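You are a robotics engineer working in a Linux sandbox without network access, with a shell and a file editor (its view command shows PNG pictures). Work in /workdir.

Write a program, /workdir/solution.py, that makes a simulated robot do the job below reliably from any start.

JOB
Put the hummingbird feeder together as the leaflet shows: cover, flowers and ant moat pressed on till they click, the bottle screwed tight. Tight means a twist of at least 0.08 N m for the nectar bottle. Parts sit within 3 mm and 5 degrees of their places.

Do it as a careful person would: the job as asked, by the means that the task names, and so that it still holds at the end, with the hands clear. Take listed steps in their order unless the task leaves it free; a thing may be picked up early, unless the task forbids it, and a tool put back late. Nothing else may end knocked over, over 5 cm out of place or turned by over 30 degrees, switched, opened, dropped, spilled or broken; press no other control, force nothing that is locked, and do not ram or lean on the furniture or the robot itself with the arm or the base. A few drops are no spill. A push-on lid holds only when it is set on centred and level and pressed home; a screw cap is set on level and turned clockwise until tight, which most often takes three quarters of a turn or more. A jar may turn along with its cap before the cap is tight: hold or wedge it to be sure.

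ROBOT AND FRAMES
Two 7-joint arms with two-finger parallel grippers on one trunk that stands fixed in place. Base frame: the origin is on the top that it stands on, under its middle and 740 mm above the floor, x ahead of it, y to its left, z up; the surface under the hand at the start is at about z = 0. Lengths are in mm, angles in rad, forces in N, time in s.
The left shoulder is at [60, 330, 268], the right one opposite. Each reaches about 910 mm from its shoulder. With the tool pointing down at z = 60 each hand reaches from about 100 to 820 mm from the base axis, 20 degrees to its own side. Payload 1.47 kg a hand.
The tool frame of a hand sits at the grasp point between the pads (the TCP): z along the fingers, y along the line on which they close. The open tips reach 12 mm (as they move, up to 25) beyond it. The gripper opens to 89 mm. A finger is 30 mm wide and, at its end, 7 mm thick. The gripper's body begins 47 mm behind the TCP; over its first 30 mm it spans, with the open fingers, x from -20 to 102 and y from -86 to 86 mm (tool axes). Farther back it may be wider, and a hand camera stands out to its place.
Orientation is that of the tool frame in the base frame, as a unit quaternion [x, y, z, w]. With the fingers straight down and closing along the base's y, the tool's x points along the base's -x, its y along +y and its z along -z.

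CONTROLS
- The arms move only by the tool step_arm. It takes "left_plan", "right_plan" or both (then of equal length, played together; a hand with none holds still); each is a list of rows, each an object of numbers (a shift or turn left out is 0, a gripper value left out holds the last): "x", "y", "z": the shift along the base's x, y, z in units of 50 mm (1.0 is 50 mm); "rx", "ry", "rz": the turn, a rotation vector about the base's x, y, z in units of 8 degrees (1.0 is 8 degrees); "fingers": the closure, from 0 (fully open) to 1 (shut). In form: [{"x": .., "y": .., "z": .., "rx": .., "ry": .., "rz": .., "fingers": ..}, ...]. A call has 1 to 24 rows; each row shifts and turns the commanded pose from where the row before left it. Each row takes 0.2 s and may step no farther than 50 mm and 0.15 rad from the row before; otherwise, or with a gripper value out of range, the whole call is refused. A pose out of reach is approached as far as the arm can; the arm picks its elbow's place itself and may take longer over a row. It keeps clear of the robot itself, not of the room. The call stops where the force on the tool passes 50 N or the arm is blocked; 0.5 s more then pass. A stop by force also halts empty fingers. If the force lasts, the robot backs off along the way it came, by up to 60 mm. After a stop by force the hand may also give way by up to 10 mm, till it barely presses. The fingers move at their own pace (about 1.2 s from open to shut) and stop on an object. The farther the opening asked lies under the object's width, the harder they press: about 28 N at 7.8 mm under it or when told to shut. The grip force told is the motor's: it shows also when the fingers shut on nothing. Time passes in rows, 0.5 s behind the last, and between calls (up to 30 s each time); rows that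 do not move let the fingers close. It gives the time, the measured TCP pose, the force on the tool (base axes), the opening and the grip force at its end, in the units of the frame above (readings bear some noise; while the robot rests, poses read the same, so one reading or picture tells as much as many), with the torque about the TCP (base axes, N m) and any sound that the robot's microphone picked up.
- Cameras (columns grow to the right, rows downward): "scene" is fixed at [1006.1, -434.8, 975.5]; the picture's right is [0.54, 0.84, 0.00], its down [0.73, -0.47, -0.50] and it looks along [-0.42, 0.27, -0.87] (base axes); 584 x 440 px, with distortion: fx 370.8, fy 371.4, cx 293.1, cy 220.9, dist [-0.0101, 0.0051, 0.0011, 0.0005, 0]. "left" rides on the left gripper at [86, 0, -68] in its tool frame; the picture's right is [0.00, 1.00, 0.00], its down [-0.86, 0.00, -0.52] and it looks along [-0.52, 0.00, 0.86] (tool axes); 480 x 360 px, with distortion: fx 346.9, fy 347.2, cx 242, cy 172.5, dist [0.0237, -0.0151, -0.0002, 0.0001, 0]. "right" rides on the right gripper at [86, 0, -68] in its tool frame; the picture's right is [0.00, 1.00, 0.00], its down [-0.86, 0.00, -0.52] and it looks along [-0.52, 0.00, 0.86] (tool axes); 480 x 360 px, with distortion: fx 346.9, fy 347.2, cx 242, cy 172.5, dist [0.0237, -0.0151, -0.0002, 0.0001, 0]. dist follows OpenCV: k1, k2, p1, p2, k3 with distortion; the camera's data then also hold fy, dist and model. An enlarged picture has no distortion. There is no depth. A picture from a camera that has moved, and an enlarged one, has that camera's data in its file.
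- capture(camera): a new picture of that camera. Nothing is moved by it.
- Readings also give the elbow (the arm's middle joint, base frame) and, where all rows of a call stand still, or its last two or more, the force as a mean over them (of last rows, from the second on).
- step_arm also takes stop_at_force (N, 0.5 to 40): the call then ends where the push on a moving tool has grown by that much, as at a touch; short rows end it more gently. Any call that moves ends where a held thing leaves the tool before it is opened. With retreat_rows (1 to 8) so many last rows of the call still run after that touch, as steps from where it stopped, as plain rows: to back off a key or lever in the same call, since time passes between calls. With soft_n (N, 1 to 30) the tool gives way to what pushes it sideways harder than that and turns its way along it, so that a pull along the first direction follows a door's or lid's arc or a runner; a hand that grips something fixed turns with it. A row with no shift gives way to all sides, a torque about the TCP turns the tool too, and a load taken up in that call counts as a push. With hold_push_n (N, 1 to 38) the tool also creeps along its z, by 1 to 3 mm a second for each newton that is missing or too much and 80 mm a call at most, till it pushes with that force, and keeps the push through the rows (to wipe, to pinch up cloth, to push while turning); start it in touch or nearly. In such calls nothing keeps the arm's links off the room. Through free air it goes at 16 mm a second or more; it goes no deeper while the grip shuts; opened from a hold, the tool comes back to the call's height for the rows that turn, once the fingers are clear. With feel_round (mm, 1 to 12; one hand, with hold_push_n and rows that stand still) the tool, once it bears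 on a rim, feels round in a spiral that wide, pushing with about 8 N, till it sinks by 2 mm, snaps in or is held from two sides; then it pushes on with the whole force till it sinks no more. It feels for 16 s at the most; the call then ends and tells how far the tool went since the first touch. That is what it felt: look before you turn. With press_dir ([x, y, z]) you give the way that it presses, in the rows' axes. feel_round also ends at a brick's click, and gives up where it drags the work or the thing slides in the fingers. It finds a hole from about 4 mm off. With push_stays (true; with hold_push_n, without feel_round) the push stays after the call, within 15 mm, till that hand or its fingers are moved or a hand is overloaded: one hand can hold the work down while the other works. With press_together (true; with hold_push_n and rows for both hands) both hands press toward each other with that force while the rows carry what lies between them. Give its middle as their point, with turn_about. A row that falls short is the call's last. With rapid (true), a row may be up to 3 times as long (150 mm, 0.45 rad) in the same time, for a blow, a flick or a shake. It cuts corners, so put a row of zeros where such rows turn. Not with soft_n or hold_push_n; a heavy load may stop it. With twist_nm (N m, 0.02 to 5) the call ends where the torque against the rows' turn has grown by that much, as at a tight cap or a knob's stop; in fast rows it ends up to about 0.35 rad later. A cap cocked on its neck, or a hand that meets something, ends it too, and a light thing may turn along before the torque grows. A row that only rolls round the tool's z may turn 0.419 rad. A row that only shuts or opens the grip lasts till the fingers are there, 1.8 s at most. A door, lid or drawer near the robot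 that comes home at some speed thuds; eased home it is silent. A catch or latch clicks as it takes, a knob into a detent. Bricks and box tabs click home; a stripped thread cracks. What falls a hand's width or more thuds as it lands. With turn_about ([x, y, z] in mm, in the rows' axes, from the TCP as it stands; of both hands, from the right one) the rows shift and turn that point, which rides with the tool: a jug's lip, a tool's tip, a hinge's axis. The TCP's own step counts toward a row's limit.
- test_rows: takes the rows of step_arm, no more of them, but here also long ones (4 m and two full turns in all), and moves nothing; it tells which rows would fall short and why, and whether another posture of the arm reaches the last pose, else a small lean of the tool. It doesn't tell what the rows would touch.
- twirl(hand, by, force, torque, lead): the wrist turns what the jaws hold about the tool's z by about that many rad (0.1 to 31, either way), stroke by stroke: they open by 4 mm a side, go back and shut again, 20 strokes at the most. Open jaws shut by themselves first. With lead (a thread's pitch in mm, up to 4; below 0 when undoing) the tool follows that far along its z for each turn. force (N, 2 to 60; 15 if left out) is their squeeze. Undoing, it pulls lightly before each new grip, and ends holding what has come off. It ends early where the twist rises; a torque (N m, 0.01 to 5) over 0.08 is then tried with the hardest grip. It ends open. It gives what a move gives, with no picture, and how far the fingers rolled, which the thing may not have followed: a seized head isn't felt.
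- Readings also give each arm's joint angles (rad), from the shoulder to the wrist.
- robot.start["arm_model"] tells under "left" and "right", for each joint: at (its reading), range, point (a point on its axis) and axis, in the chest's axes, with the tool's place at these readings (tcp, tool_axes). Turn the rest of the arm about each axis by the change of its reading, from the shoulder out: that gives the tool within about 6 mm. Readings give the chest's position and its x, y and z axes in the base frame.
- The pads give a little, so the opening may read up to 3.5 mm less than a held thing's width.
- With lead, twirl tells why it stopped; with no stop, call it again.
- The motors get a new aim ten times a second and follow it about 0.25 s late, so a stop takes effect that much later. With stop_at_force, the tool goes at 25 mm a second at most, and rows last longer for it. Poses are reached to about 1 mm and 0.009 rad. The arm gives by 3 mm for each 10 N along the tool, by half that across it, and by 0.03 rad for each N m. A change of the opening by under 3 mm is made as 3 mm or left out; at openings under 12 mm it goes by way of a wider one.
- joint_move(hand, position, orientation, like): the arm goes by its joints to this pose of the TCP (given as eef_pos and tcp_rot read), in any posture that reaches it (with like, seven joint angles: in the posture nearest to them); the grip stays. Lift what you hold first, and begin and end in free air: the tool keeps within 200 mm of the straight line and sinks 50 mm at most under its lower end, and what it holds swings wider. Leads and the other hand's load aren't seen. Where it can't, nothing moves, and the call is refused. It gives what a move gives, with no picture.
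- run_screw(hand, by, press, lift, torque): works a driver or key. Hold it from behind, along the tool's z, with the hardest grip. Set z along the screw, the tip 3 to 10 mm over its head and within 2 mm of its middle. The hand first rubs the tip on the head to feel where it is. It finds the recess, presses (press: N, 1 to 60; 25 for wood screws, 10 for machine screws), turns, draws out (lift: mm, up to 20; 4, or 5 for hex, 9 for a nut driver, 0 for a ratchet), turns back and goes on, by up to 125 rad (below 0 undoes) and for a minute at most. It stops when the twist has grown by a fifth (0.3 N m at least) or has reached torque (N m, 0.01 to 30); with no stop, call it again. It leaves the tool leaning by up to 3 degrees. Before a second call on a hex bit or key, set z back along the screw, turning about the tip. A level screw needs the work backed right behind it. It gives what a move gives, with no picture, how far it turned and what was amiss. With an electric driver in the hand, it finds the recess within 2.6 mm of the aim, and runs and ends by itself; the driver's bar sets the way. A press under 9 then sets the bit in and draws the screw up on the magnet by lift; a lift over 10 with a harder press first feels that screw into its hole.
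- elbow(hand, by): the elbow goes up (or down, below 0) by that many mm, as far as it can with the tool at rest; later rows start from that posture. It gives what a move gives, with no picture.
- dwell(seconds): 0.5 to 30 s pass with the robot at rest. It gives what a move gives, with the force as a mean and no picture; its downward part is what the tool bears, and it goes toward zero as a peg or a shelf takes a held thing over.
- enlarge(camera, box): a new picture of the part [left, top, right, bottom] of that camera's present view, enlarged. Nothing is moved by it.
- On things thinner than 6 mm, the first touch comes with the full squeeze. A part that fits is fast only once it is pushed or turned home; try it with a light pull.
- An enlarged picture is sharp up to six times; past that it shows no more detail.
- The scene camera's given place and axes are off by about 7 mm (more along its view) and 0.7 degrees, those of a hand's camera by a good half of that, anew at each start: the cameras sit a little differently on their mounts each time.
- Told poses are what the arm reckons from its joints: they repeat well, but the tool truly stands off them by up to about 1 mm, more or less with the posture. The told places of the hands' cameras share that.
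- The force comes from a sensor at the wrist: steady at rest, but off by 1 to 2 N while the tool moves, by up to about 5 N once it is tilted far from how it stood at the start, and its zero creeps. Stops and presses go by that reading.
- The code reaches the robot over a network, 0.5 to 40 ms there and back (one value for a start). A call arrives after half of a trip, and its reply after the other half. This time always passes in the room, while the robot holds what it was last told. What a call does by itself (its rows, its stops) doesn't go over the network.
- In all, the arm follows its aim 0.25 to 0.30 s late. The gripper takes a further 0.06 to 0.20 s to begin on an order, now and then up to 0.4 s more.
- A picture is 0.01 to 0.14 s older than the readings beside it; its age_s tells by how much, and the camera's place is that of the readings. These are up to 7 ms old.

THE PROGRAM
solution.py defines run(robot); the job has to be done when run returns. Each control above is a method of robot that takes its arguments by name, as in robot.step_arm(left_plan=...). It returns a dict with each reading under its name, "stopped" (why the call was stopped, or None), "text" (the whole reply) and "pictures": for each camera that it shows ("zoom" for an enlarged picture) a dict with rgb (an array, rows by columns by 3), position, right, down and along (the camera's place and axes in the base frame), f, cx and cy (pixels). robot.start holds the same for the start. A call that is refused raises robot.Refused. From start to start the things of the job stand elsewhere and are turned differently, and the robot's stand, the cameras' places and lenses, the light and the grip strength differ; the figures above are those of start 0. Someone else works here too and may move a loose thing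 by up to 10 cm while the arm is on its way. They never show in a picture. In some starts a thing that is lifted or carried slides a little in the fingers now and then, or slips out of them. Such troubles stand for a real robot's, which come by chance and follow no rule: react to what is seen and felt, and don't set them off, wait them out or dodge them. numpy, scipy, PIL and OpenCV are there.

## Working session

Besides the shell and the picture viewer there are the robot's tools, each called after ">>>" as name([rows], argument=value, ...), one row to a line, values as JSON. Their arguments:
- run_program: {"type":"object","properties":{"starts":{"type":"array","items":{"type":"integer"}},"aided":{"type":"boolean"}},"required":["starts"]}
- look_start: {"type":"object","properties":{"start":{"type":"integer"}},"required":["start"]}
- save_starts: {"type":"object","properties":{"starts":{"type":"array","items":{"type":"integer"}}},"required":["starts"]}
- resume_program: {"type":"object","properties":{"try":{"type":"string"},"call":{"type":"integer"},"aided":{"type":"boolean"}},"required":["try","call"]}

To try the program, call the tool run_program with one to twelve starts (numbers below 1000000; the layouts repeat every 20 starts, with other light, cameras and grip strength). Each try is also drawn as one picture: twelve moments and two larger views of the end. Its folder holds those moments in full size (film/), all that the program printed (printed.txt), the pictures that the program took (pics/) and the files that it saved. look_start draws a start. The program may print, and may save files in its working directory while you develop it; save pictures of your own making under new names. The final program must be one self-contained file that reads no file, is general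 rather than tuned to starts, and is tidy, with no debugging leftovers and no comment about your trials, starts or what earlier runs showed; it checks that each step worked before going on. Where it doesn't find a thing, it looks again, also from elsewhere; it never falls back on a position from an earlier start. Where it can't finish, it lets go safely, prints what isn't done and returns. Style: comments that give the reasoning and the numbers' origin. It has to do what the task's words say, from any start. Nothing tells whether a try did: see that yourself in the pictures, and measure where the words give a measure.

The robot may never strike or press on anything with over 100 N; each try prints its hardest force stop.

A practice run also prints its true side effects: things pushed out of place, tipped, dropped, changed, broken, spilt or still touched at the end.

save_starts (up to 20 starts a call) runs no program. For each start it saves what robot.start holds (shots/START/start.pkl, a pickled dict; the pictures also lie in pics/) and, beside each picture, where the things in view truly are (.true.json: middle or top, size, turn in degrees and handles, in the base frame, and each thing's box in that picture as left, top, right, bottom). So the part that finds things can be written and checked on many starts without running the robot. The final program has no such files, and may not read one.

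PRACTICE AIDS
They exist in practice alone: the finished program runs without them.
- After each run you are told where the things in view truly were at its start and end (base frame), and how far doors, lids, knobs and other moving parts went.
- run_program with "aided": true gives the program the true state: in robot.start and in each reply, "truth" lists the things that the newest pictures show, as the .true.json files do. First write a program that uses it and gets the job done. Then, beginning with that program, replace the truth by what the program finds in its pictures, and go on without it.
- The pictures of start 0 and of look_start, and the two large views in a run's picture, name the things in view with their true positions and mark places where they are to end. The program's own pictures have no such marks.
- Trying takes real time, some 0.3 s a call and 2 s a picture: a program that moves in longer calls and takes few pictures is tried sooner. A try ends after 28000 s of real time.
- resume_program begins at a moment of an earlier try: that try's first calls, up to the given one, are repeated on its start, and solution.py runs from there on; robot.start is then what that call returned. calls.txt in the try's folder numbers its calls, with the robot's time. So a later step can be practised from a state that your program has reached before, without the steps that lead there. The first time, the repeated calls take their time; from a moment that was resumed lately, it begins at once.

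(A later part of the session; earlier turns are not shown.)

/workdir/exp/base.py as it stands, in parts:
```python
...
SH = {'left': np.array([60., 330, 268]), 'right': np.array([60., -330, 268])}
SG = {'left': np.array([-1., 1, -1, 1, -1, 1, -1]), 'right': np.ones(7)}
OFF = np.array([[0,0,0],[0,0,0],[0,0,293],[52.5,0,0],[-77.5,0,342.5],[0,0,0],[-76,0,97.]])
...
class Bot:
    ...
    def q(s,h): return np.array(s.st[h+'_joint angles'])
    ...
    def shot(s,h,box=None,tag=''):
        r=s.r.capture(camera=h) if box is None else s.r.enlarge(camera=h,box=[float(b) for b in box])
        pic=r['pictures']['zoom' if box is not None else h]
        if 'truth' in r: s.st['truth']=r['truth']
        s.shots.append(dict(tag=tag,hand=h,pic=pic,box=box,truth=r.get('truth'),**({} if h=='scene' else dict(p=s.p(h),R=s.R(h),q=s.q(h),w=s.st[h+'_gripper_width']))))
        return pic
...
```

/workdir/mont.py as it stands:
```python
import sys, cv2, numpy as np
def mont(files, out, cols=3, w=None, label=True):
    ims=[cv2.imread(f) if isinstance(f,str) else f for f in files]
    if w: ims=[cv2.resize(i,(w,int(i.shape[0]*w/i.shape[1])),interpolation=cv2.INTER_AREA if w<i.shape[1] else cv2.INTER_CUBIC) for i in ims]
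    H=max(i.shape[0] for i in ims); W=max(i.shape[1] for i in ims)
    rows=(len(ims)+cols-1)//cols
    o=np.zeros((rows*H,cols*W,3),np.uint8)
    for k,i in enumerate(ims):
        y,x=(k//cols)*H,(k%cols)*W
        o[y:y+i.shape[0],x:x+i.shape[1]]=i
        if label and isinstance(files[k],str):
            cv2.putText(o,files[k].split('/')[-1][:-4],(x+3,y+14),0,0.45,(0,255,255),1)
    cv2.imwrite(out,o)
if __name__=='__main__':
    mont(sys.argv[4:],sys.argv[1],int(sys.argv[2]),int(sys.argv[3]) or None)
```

View /workdir/v/a.png

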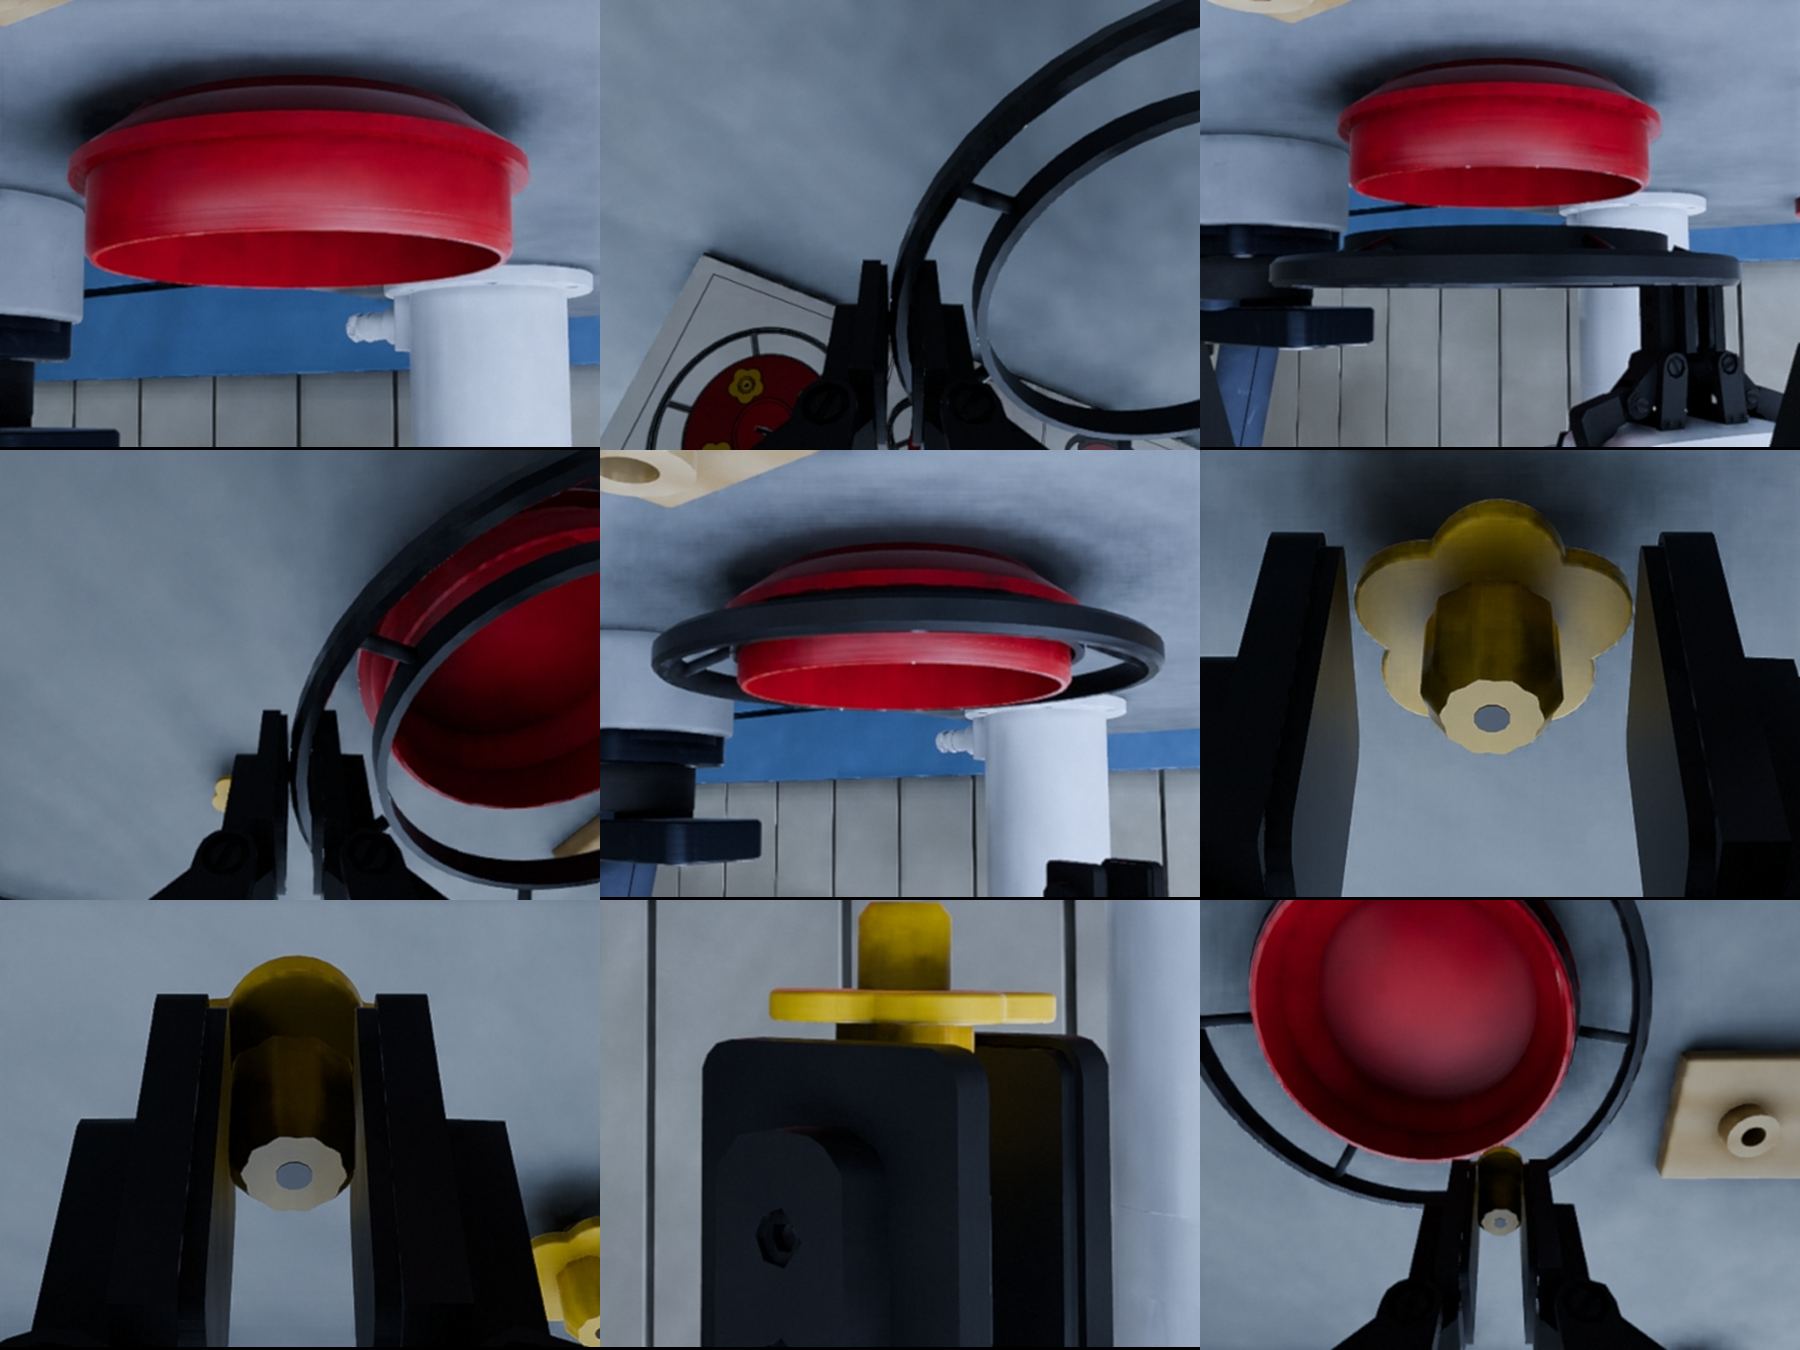

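```bash
cd /workdir; cat > tv.py <<'EOF'
import pickle, numpy as np, cv2
def proj(pic,P):
    x=(np.asarray(P,float)-pic['position'])@np.c_[pic['right'],pic['down'],pic['along']]
    a=x[...,0]/x[...,2]; b=x[...,1]/x[...,2]
    if 'dist' in pic:
        k1,k2,p1,p2,_=pic['dist']; r=np.minimum(a*a+b*b,2); g=1+k1*r+k2*r*r
        a,b=a*g+2*p1*a*b+p2*(r+2*a*a),b*g+p1*(r+2*b*b)+2*p2*a*b
    u=pic['f']*a+pic['cx']; v=pic.get('fy',pic['f'])*b+pic['cy']
    u=np.where(x[...,2]>0,u,-1e4)
    return np.stack([u,v],-1)
def start(i): return pickle.load(open(f'shots/{i}/start.pkl','rb'))
EOF
python3 - <<'EOF'
from tv import *
from mont import mont
ims=[]
for st in (1,5,8,11,12,15,3,6):
    pic=start(st)['pictures']['scene']
    X,Y=np.meshgrid(np.arange(1300,-500,-4.),np.arange(1100,-800,-4.),indexing='ij')
    uv=proj(pic,np.stack([X,Y,0*X],-1)).astype('f4')
    im=cv2.remap(pic['rgb'][:,:,::-1].copy(),uv[...,0],uv[...,1],1)
    for x in range(-400,1300,200):
        for y in range(-600,1100,200): cv2.circle(im,((1100-y)//4,(1300-x)//4),3 if x==0 or y==0 else 1,(0,255,0),-1)
    cv2.putText(im,str(st),(5,20),0,.7,(0,255,255),2); ims.append(im)
mont(ims,'v/a.png',4)
EOF
```

```text
(no output)
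```

View /workdir/v/a.png

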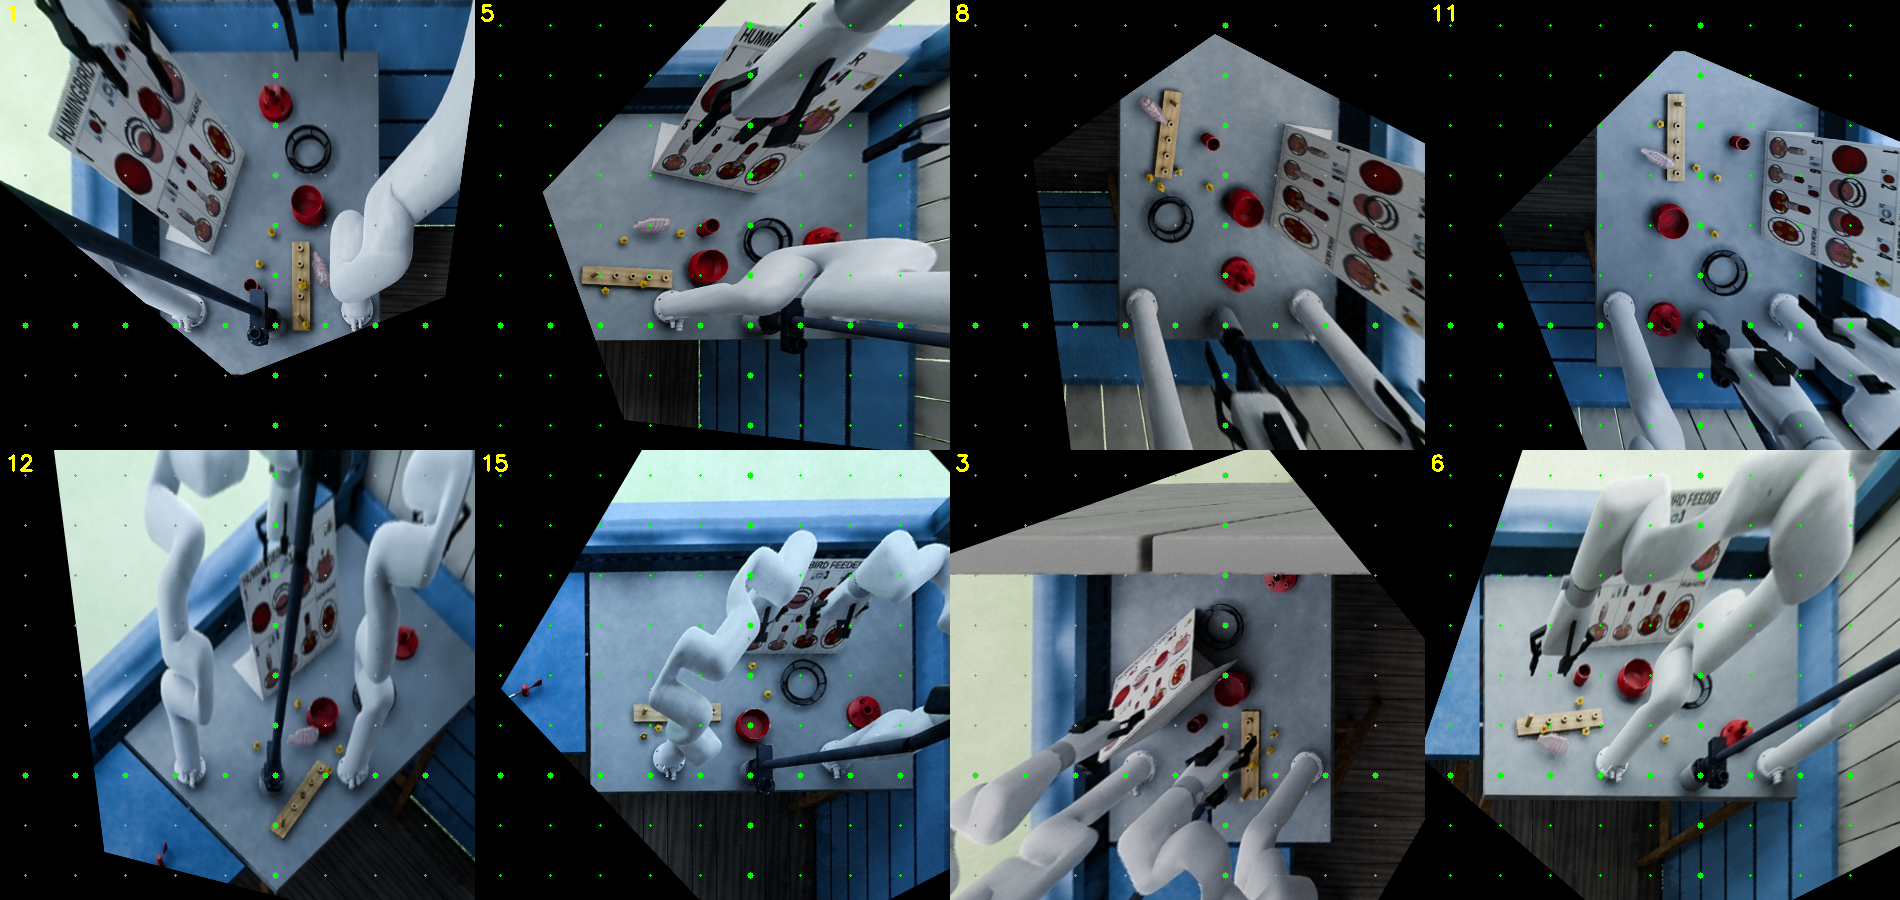

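```bash
cd /workdir
mkdir -p src dev; cat > dev/ba.py <<'EOF'
# offline bundle adjustment: camera mount + part dimensions
import pickle, sys, numpy as np, cv2
from scipy.spatial.transform import Rotation as Rot
from scipy.optimize import least_squares
sys.path.insert(0,'/workdir')
from tv import proj
from mont import mont
np.set_printoptions(precision=2,suppress=True,linewidth=170)
A=np.arange(72)*2*np.pi/72
def circ(c,r,z): return np.c_[c[0]+r*np.cos(A),c[1]+r*np.sin(A),c[2]+z+0*A]
C0=Rot.from_euler('xyz',[-31.15,0,90],degrees=True).as_matrix()
def cam(s,m,src):
    pic=dict(s['pic'])
    if src=='pic': C=np.c_[pic['right'],pic['down'],pic['along']]; c=pic['position']
    else: C=s['R']@C0; c=s['p']+s['R']@np.array([86.6,0,-68.5 if s['hand']=='right' else -66.6])
    pic['position']=c+C@m[:3]; C=C@Rot.from_rotvec(np.radians(m[3:6])).as_matrix()
    pic['right'],pic['down'],pic['along']=C.T
    return pic
def search(img,uv,n,L,mode):
    t=np.arange(-L-2,L+2.01,.5)
    xy=(uv[:,None]+t[None,:,None]*n[:,None]).astype('f4')
    pr=cv2.remap(img,xy[...,0],xy[...,1],1)
    if mode=='edge': g=np.linalg.norm(pr[:,2:]-pr[:,:-2],axis=2)
    elif mode=='red': 
        s=np.clip((pr[...,0]-pr[...,1])/(pr[...,0]+pr[...,1]+10),-.05,.12); g=(s[:,:-2]-s[:,2:])*200
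    elif mode=='yel': 
        s=np.clip((pr[...,1]-pr[...,2])/(pr[...,2]+pr[...,1]+10),-.06,.12); g=(s[:,:-2]-s[:,2:])*200
    elif mode=='out': s=np.log(pr.sum(2)+30); g=(s[:,2:]-s[:,:-2])*60
    elif mode=='in': s=np.log(pr.sum(2)+30); g=-(s[:,2:]-s[:,:-2])*60
    t=t[1:-1]; k=np.argmax(g[:,2:-2]*np.exp(-.5*(t[2:-2]/L)**2),1)+2; i=np.arange(len(k))
    w=np.maximum(np.stack([g[i,k+d] for d in (-2,-1,0,1,2)],1)-.3*g[i,k][:,None],0)+1e-9
    off=t[k]+(w@np.array([-1,-.5,0,.5,1]))/w.sum(1)
    H,W=img.shape[:2]
    ok=(g[i,k]>5)&(uv[:,0]>L+3)&(uv[:,0]<W-L-3)&(uv[:,1]>L+3)&(uv[:,1]<H-L-3)
    return uv+off[:,None]*n,ok
def solve(shots,P,free,feats,src='pic',Ls=(8,5,3,2,2),prior=None):
    """feats(P,shot,campos)-> list of (pts, mode, sel) closed curves"""
    for s in shots: s['img']=cv2.GaussianBlur(s['pic']['rgb'].astype('f4'),(0,0),.6)
    mnt=lambda P,s:np.array([P[s['hand'][0]+k] for k in ('tx','ty','tz','rx','ry','rz')])
    for L in Ls:
        obs=[]
        for s in shots:
            pic=cam(s,mnt(P,s),src); o=[]
            for pts,mode,sel in feats(P,s,pic):
                uv=proj(pic,pts); d=np.roll(uv,-1,0)-np.roll(uv,1,0); n=np.c_[d[:,1],-d[:,0]]; n/=np.linalg.norm(n,axis=1)[:,None]+1e-9
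                if ((uv-uv.mean(0))*n).sum()<0: n=-n
                tg,ok=search(s['img'],uv,n,L*(1 if pic['f']<1000 else 2.5),mode); ok&=sel
                o.append((tg,n,ok))
            obs.append(o)
        def res(x,split=False):
            Q=dict(P); Q.update(zip(free,x)); r=[]
            for s,o in zip(shots,obs):
                pic=cam(s,mnt(Q,s),src); rr=[]
                for (pts,_,_),(tg,n,ok) in zip(feats(Q,s,None),o):
                    rr.append(((proj(pic,pts[ok])-tg[ok])*n[ok]).sum(1)*347/pic['f'])
                r.append(np.concatenate(rr))
            return r if split else np.r_[np.concatenate(r),[(Q[k]-v)/sg*.3 for k,(v,sg) in (prior or {}).items()]]
        x=least_squares(res,[P[k] for k in free],loss='soft_l1',f_scale=.3,max_nfev=8).x
        P.update(zip(free,x))
    print('median abs res',np.array([np.median(abs(r)) for r in res(x,True)]))
    ims=[]
    for s,o in zip(shots,obs):
        im=cv2.resize(s['pic']['rgb'][:,:,::-1],None,fx=2,fy=2,interpolation=cv2.INTER_CUBIC); pic=cam(s,mnt(P,s),src)
        for (pts,_,_),(tg,n,ok) in zip(feats(P,s,pic),o):
            for u in proj(pic,pts[ok]): cv2.circle(im,tuple(np.round((u*2+.5)*8).astype(int)),8,(0,255,0),-1,shift=3)
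        ims.append(im)
    return ims
EOF
cat > dev/ba1.py <<'EOF'
from ba import *
S=pickle.load(open('/workdir/runs/004_start15/shots.pkl','rb'))
shots=[s for s in S if s['tag'] in('ring','basin','w0','w70') or (s['tag'] in ('cover','flower') and s['box'])]
P=dict(rtx=0,rty=0,rtz=0,rrx=0,rry=0,rrz=0,ltx=0,lty=0,ltz=0,lrx=0,lry=0,lrz=0,z0=0,
 cx=232,cy=-439,cyaw=-117+45,cR=63,cH=12,bR=19,bH=30,br=14.5,pD=43,pR=9.5,pH=20,pr=5,
 bx=180,by=6,BR=60,BH=40,FR=66,FH=17,
 fx=308,fy=-60,fc=8,fr=7,fz=12,fz0=9,dr=1.7,dz=25,fyaw=-76,gx=421,gy=0,gyaw=63,
 rx=351,ry=-200,oR=91.5,oH=15,iR=61.5,iH=9)
def facing(pts,c,pic):
    if pic is None: return None
    return ((pts[:,:2]-c[:2])@(pic['position'][:2]-c[:2])) > np.linalg.norm(pts[0,:2]-c[:2])**2
def flower(P,c,yaw,pic,dot):
    F=[]
    for k in range(5):
        a=np.radians(yaw+72*k); cc=c+P['fc']*np.array([np.cos(a),np.sin(a),0]); pts=circ(cc,P['fr'],P['fz0'])
        outer=np.cos(A-a)>.45
        F.append((pts,'yel',None if pic is None else outer&facing(pts,cc,pic)))
        pts=circ(cc,P['fr'],P['fz'])
        F.append((pts,'yel',None if pic is None else outer&~facing(pts,cc,pic)&(abs(np.sin(A-np.arctan2(*(pic['position']-c)[1::-1])))>.6)))
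    if dot: F.append((circ(c,P['dr'],P['dz']),'out',A>-1))
    return F
def feats(P,s,pic):
    T=A>-1;F=[];z=P['z0']
    N=lambda x:None if x is None else ~x
    if s['tag']=='cover':
        c=np.array([P['cx'],P['cy'],z]); t=circ(c,P['cR'],P['cH']); F.append((t,'red',N(facing(t,c,pic))))
        t=circ(c,P['cR'],0); F.append((t,'red',facing(t,c,pic)))
        t=circ(c,P['br'],P['bH']-1.5); F.append((t,'out',T))
        for k in range(4):
            a=np.radians(P['cyaw']+90*k); F.append((circ(c+P['pD']*np.array([np.cos(a),np.sin(a),0]),P['pr'],P['pH']),'out',T))
    if s['tag']=='basin':
        c=np.array([P['bx'],P['by'],z]); t=circ(c,P['BR'],P['BH'])
        F.append((t,'red',None if pic is None else (np.cos(A-np.arctan2(*(pic['position']-c)[1::-1]))<-.6)))
        t=circ(c,P['FR'],P['FH']); F.append((t,'red',None if pic is None else (np.cos(A-np.arctan2(*(pic['position']-c)[1::-1]))>.6)&(pic['along'][2]>-.95)))
    if s['tag']=='flower': F+=flower(P,np.array([P['fx'],P['fy'],z]),P['fyaw'],pic,True)
    if s['tag'] in('w0','w70') or (s['tag']=='ring' and s['pic']['along'][0]>.05):
        F+=flower(P,np.array([P['fx'],P['fy'],z]),P['fyaw'],pic,False)
    if s['tag'] in('ring','w0','w70'):
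        c=np.array([P['rx'],P['ry'],z]); F.append((circ(c,P['oR'],P['oH']),'out',T))
    return F
src=sys.argv[1]
pr=dict(z0=(0,.2),fz0=(9,.3),fz=(12.2,.3))
base=['rtx','rty','rtz','rrx','rry','rrz','cx','cy','bx','by','fx','fy','rx','ry']
solve(shots,P,base+['cyaw','cR','fyaw'],feats,src,(14,10,6),dict(rrx=(0,.1),rry=(0,.1),rrz=(0,.1)))
free=[k for k in P if k[0]!='l' and k not in('gx','gy','gyaw','iR','iH','bR','pR')]
ims=solve(shots,P,free,feats,src,(6,4,3,2),pr)
print({k:round(float(P[k]),2) for k in free})
mont([ims[i] for i in (2,6,7,8,11,15)],'/workdir/v/a.png',3,640)
EOF
cd dev; time python3 ba1.py tcp; python3 ba1.py pic
```

```text
median abs res [1.87 1.91 0.93 2.1  0.98 0.85 0.87 1.03 1.19 0.69 0.88 0.91 1.44 2.3  0.88 1.11 0.5  1.27]
median abs res [1.01 0.93 0.78 1.05 0.8  0.38 0.07 0.07 0.3  0.23 0.36 0.38 0.34 0.24 0.14 0.21 0.14 0.21]
{'rtx': 0.21, 'rty': 1.31, 'rtz': -6.7, 'rrx': 0.04, 'rry': 0.27, 'rrz': 0.1, 'z0': 0.29, 'cx': 232.27, 'cy': -438.57, 'cyaw': -72.44, 'cR': 63.51, 'cH': 13.22, 'bH': 30.06, 'br': 13.93, 'pD': 42.86, 'pH': 22.88, 'pr': 4.75, 'bx': 179.13, 'by': 5.81, 'BR': 59.92, 'BH': 38.98, 'FR': 65.4, 'FH': 12.79, 'fx': 307.5, 'fy': -59.88, 'fc': 0.56, 'fr': 14.69, 'fz': 11.17, 'fz0': 9.09, 'dr': 1.74, 'dz': 24.71, 'fyaw': -73.82, 'rx': 350.56, 'ry': -199.48, 'oR': 89.88, 'oH': 15.01}
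median abs res [1.83 1.87 0.94 2.27 1.02 0.99 0.88 1.04 1.43 0.67 1.64 0.54 0.91 1.57 0.43 0.66 0.4  1.31]
median abs res [0.86 0.84 0.66 1.01 0.68 0.37 0.2  0.22 0.17 0.09 0.44 0.24 0.19 0.14 0.13 0.24 0.18 0.19]
{'rtx': 0.38, 'rty': 1.7, 'rtz': -7.41, 'rrx': 0.07, 'rry': 0.23, 'rrz': 0.16, 'z0': 1.36, 'cx': 232.17, 'cy': -438.94, 'cyaw': -72.54, 'cR': 63.6, 'cH': 12.75, 'bH': 29.6, 'br': 13.95, 'pD': 42.92, 'pH': 22.42, 'pr': 4.76, 'bx': 178.94, 'by': 5.45, 'BR': 59.83, 'BH': 38.81, 'FR': 65.27, 'FH': 11.82, 'fx': 307.41, 'fy': -60.5, 'fc': -0.36, 'fr': 15.17, 'fz': 11.12, 'fz0': 8.91, 'dr': 1.75, 'dz': 24.71, 'fyaw': 12.77, 'rx': 350.32, 'ry': -200.03, 'oR': 90.13, 'oH': 14.28}
real	0m11.206s
user	0m13.918s
sys	0m0.338s
```

View /workdir/v/a.png

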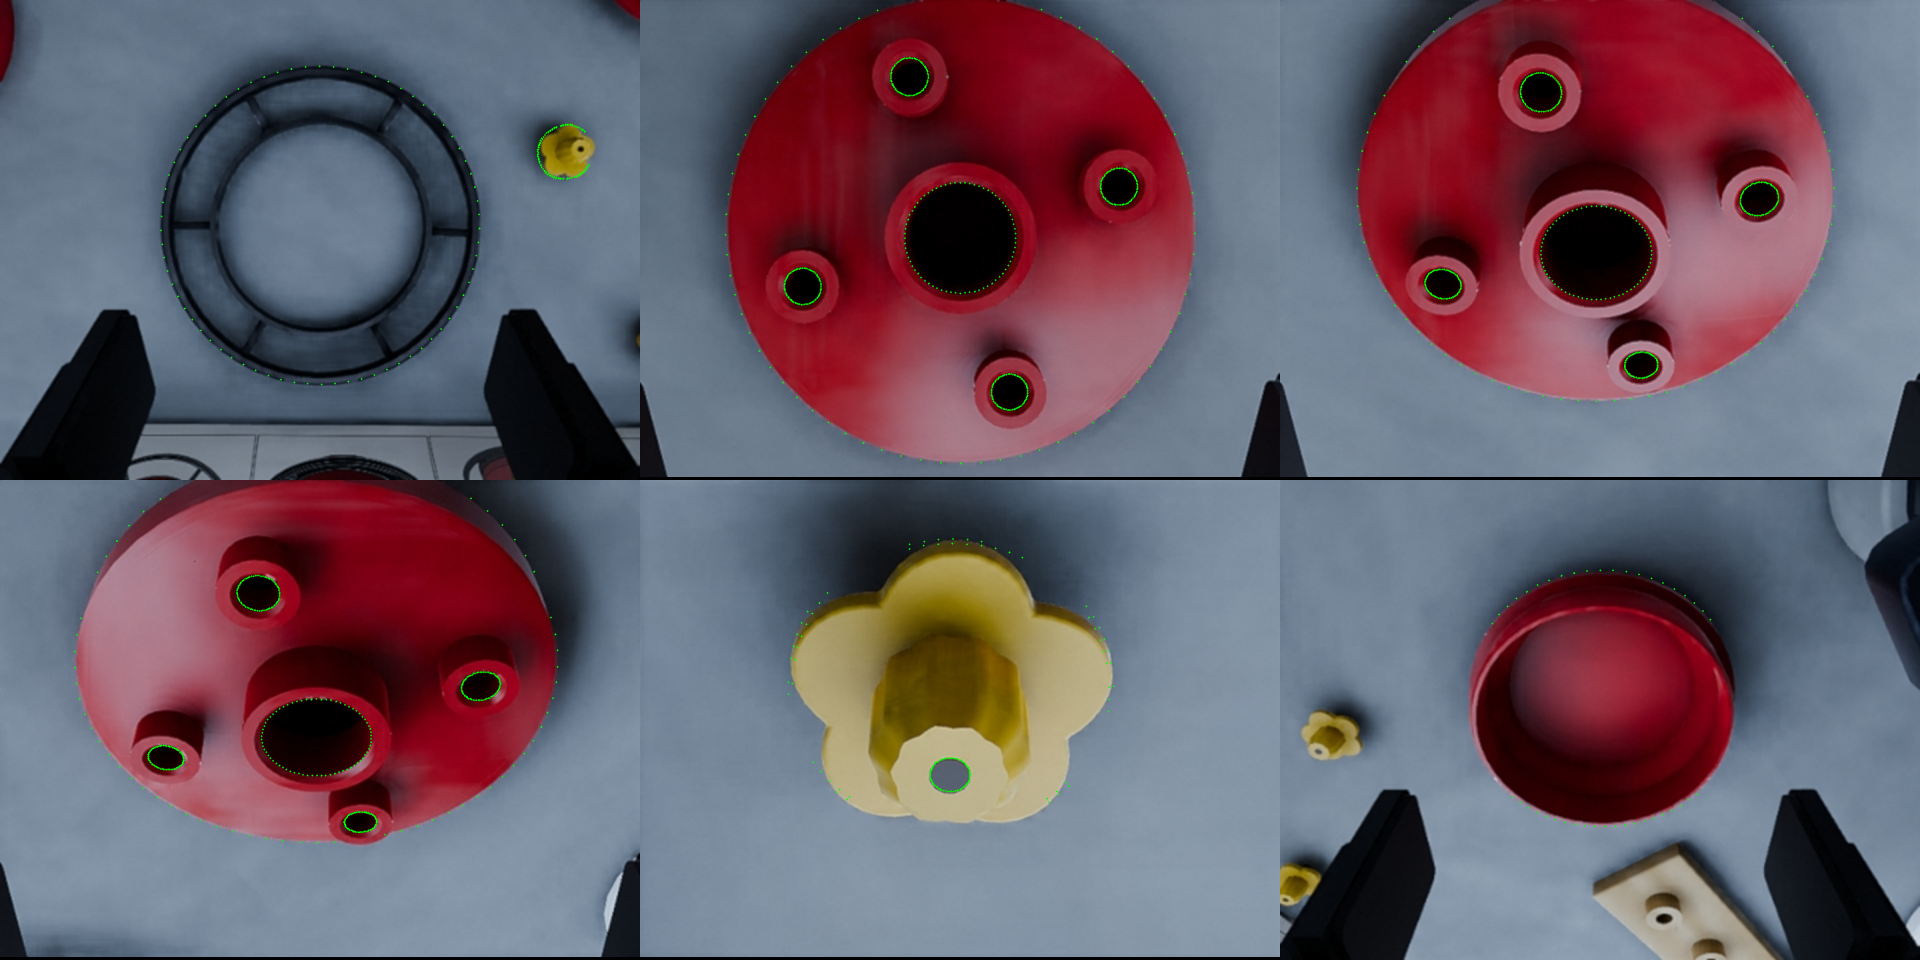

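```bash
cd /workdir
cat > dev/arm_overlay.py <<'EOF'
import sys; sys.path.insert(0,'/workdir')
from tv import *
from mont import mont
exec(open('/workdir/exp/base.py').read())
def frames(h,q):
    R=np.eye(3);p=SH[h].copy();F=[]
    for i in range(7):
        p=p+R@OFF[i]; R=R@(ry if i%2 else rz)(q[i]*SG[h][i]); F.append((p,R))
    return F
# link, a, b, radius
CAP=[(0,(0,0,-268),(0,0,-60),48),(0,(0,-20,0),(0,20,0),52),(1,(0,75,0),(0,60,90),46),(1,(0,50,100),(0,0,160),46),(2,(0,0,-130),(52,0,0),48),
 (3,(0,-65,0),(-50,-55,90),42),(3,(-55,-45,100),(-77.5,0,170),42),(4,(0,0,-170),(0,0,-90),40),(4,(0,0,-90),(0,70,0),38),(5,(0,20,0),(-76,0,0),42),(5,(-76,0,-20),(-76,0,90),42)]
ims=[]
for st in (3,6,15,12,16,4):
    s=start(st); pic=s['pictures']['scene']; im=cv2.resize(pic['rgb'][:,:,::-1],None,fx=2,fy=2,interpolation=cv2.INTER_CUBIC)
    def ball(c,r,col):
        u=proj(pic,c)*2; d=(c-pic['position'])@pic['along']
        if d>50: cv2.circle(im,tuple(np.round(u).astype(int)),int(2*r*pic['f']/d),col,1)
    for h in SH:
        F=frames(h,s[h+'_joint angles'])
        for l,a,b,r in CAP:
            for t in np.linspace(0,1,2):
                ball(F[l][0]+F[l][1]@(np.array(a)*(1-t)+np.array(b)*t),r,[(0,255,0),(0,0,255)][l%2])
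    for z in range(0,1001,100): ball(np.array([0,0,z]),5,(0,255,255))
    ims.append(im)
mont(ims,'/workdir/v/a.png',3,680)
EOF
python3 dev/arm_overlay.py
```

```text
(no output)
```

View /workdir/v/a.png

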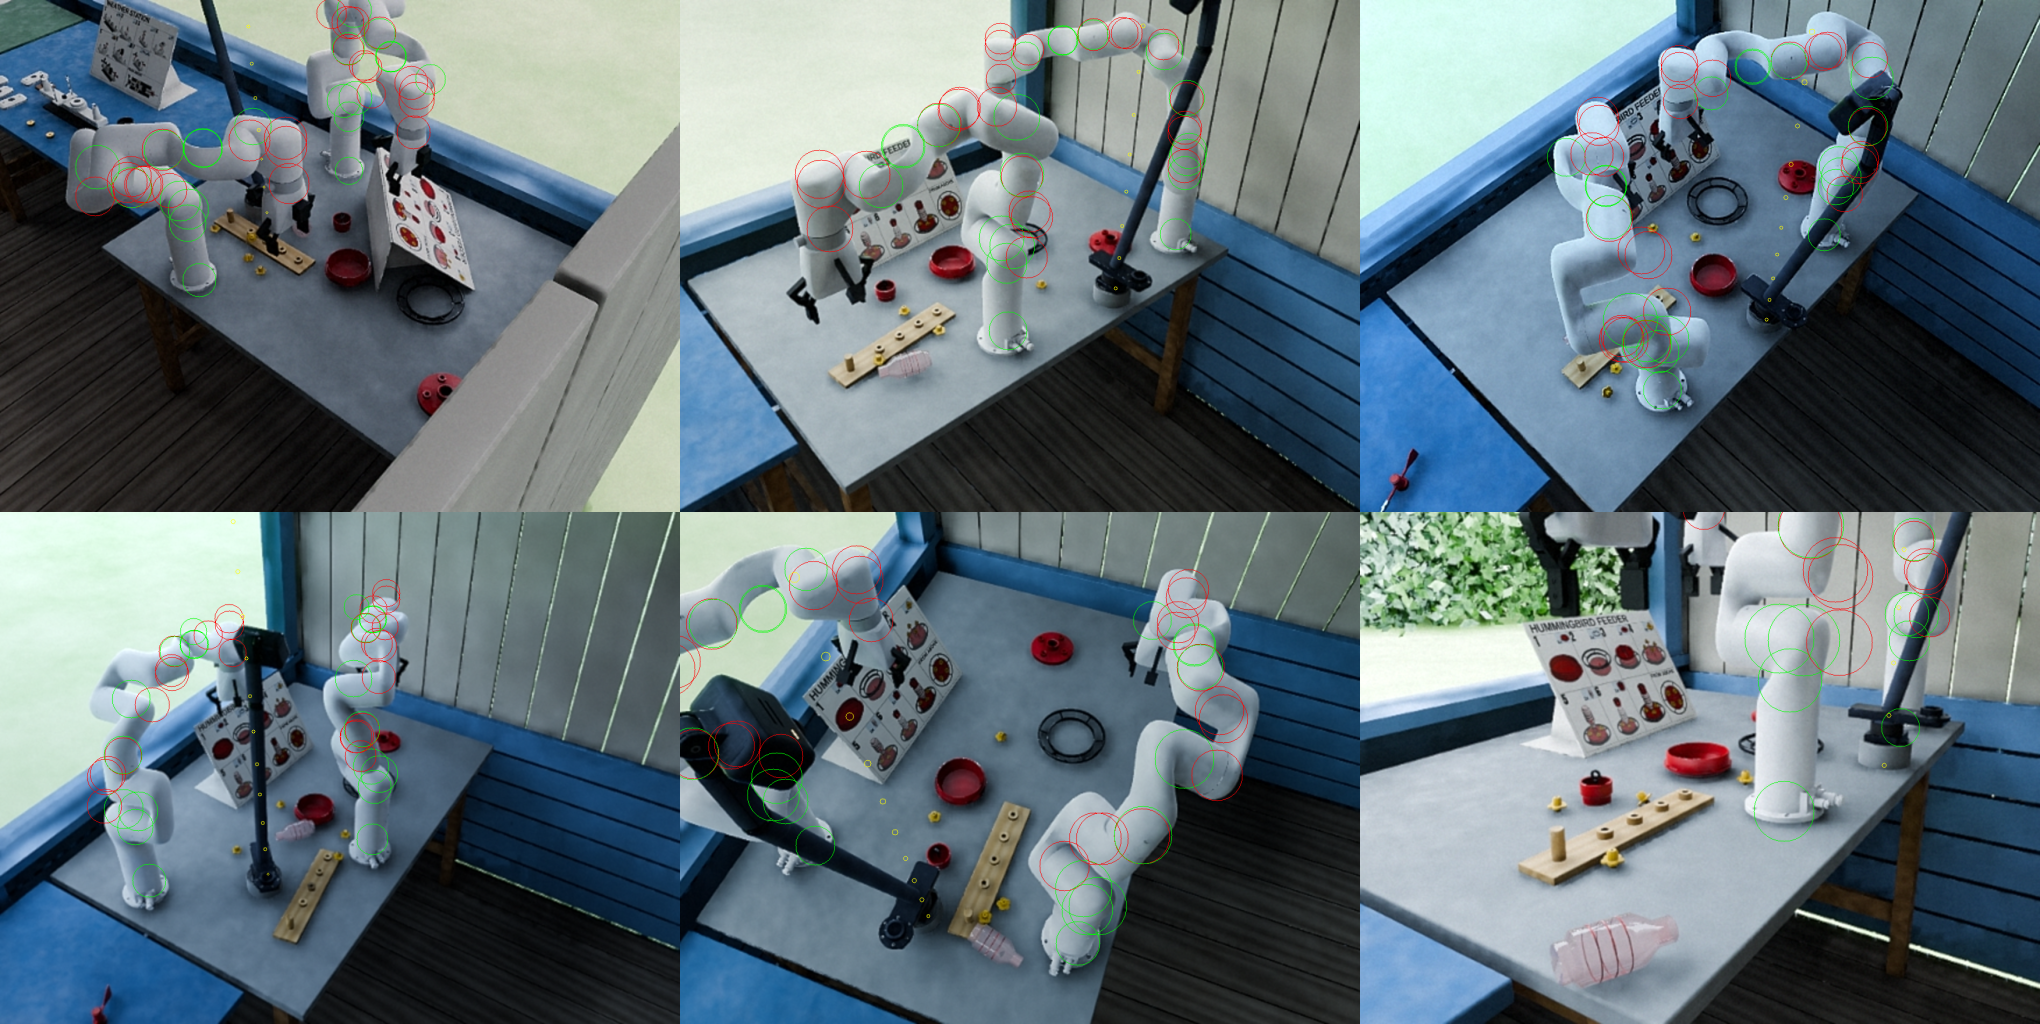

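```bash
cd /workdir; cat > dev/carve.py <<'EOF'
import sys; sys.path.insert(0,'/workdir')
from tv import *
from mont import mont
exec(open('/workdir/exp/base.py').read())
def frames(h,q):
    R=np.eye(3);p=SH[h].copy();F=[]
    for i in range(7):
        p=p+R@OFF[i]; R=R@(ry if i%2 else rz)(q[i]*SG[h][i]); F.append((p,R))
    return F
SS=[start(i) for i in range(20)]
W=[];D=[]
for s in SS:
    im=cv2.GaussianBlur(s['pictures']['scene']['rgb'].astype('f4'),(0,0),1)
    sat=(im.max(2)-im.min(2))/(im.max(2)+1); v=im.mean(2)
    W.append((np.clip((v-70)/90,0,1)*np.clip((.3-sat)/.12,0,1)*(im[...,2]>im[...,1]-6)).astype('f4')); D.append(np.clip((90-v)/30,0,1).astype('f4'))
def vol(G,pose,M):
    acc=[]
    for s,w in zip(SS,M):
        p,R=pose(s); uv=proj(s['pictures']['scene'],G.reshape(G.shape[0],-1,3)@R.T+p).astype('f4')
        acc.append(cv2.remap(w,uv[...,0],uv[...,1],1,borderValue=np.nan).reshape(G.shape[:3]))
    acc=np.array(acc); n=np.isfinite(acc).sum(0)
    return np.nansum(np.minimum(acc*1.5,1)**1,0)/np.maximum(n,3)
def show(V,xs,ys,zs,k,name):
    out=[]
    for ax,hs in ((1,xs),(0,ys)):
        im=np.clip((V.max(ax).T[::-1]-.8)*5,0,1); im=cv2.cvtColor(cv2.resize((im*255).astype('u1'),None,fx=k,fy=k),cv2.COLOR_GRAY2BGR); st=hs[1]-hs[0]
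        for a in range(-1000,1200,50):
            for b in range(-1000,1200,50): cv2.circle(im,(int((a-hs[0])/st*k+k/2),int((zs[-1]-b)/st*k+k/2)),2 if a==0 or b==0 else 1,(0,0,255),-1)
        cv2.putText(im,name+' xz'[:1]+('x' if ax else 'y'),(2,12),0,.45,(0,255,0)); out.append(im)
    return np.hstack(out)
ims=[]
xs=ys=np.arange(-160,161,8.); zs=np.arange(-200,241,8.); G=np.stack(np.meshgrid(xs,ys,zs,indexing='ij'),-1)
for h in SH:
    for l in (1,3,4,5):
        ims.append(show(vol(G,lambda s:frames(h,s[h+'_joint angles'])[l],W),xs,ys,zs,6,f'{h}{l}'))
mont(ims,'/workdir/v/a.png',4)
xs=np.arange(-300,201,8.);ys=np.arange(-150,151,8.); zs=np.arange(0,1101,8.); G=np.stack(np.meshgrid(xs,ys,zs,indexing='ij'),-1)
cv2.imwrite('/workdir/v/b.png',show(vol(G,lambda s:(np.zeros(3),np.eye(3)),D),xs,ys,zs,5,'pole'))
EOF
python3 dev/carve.py
```

```text
(no output)
```

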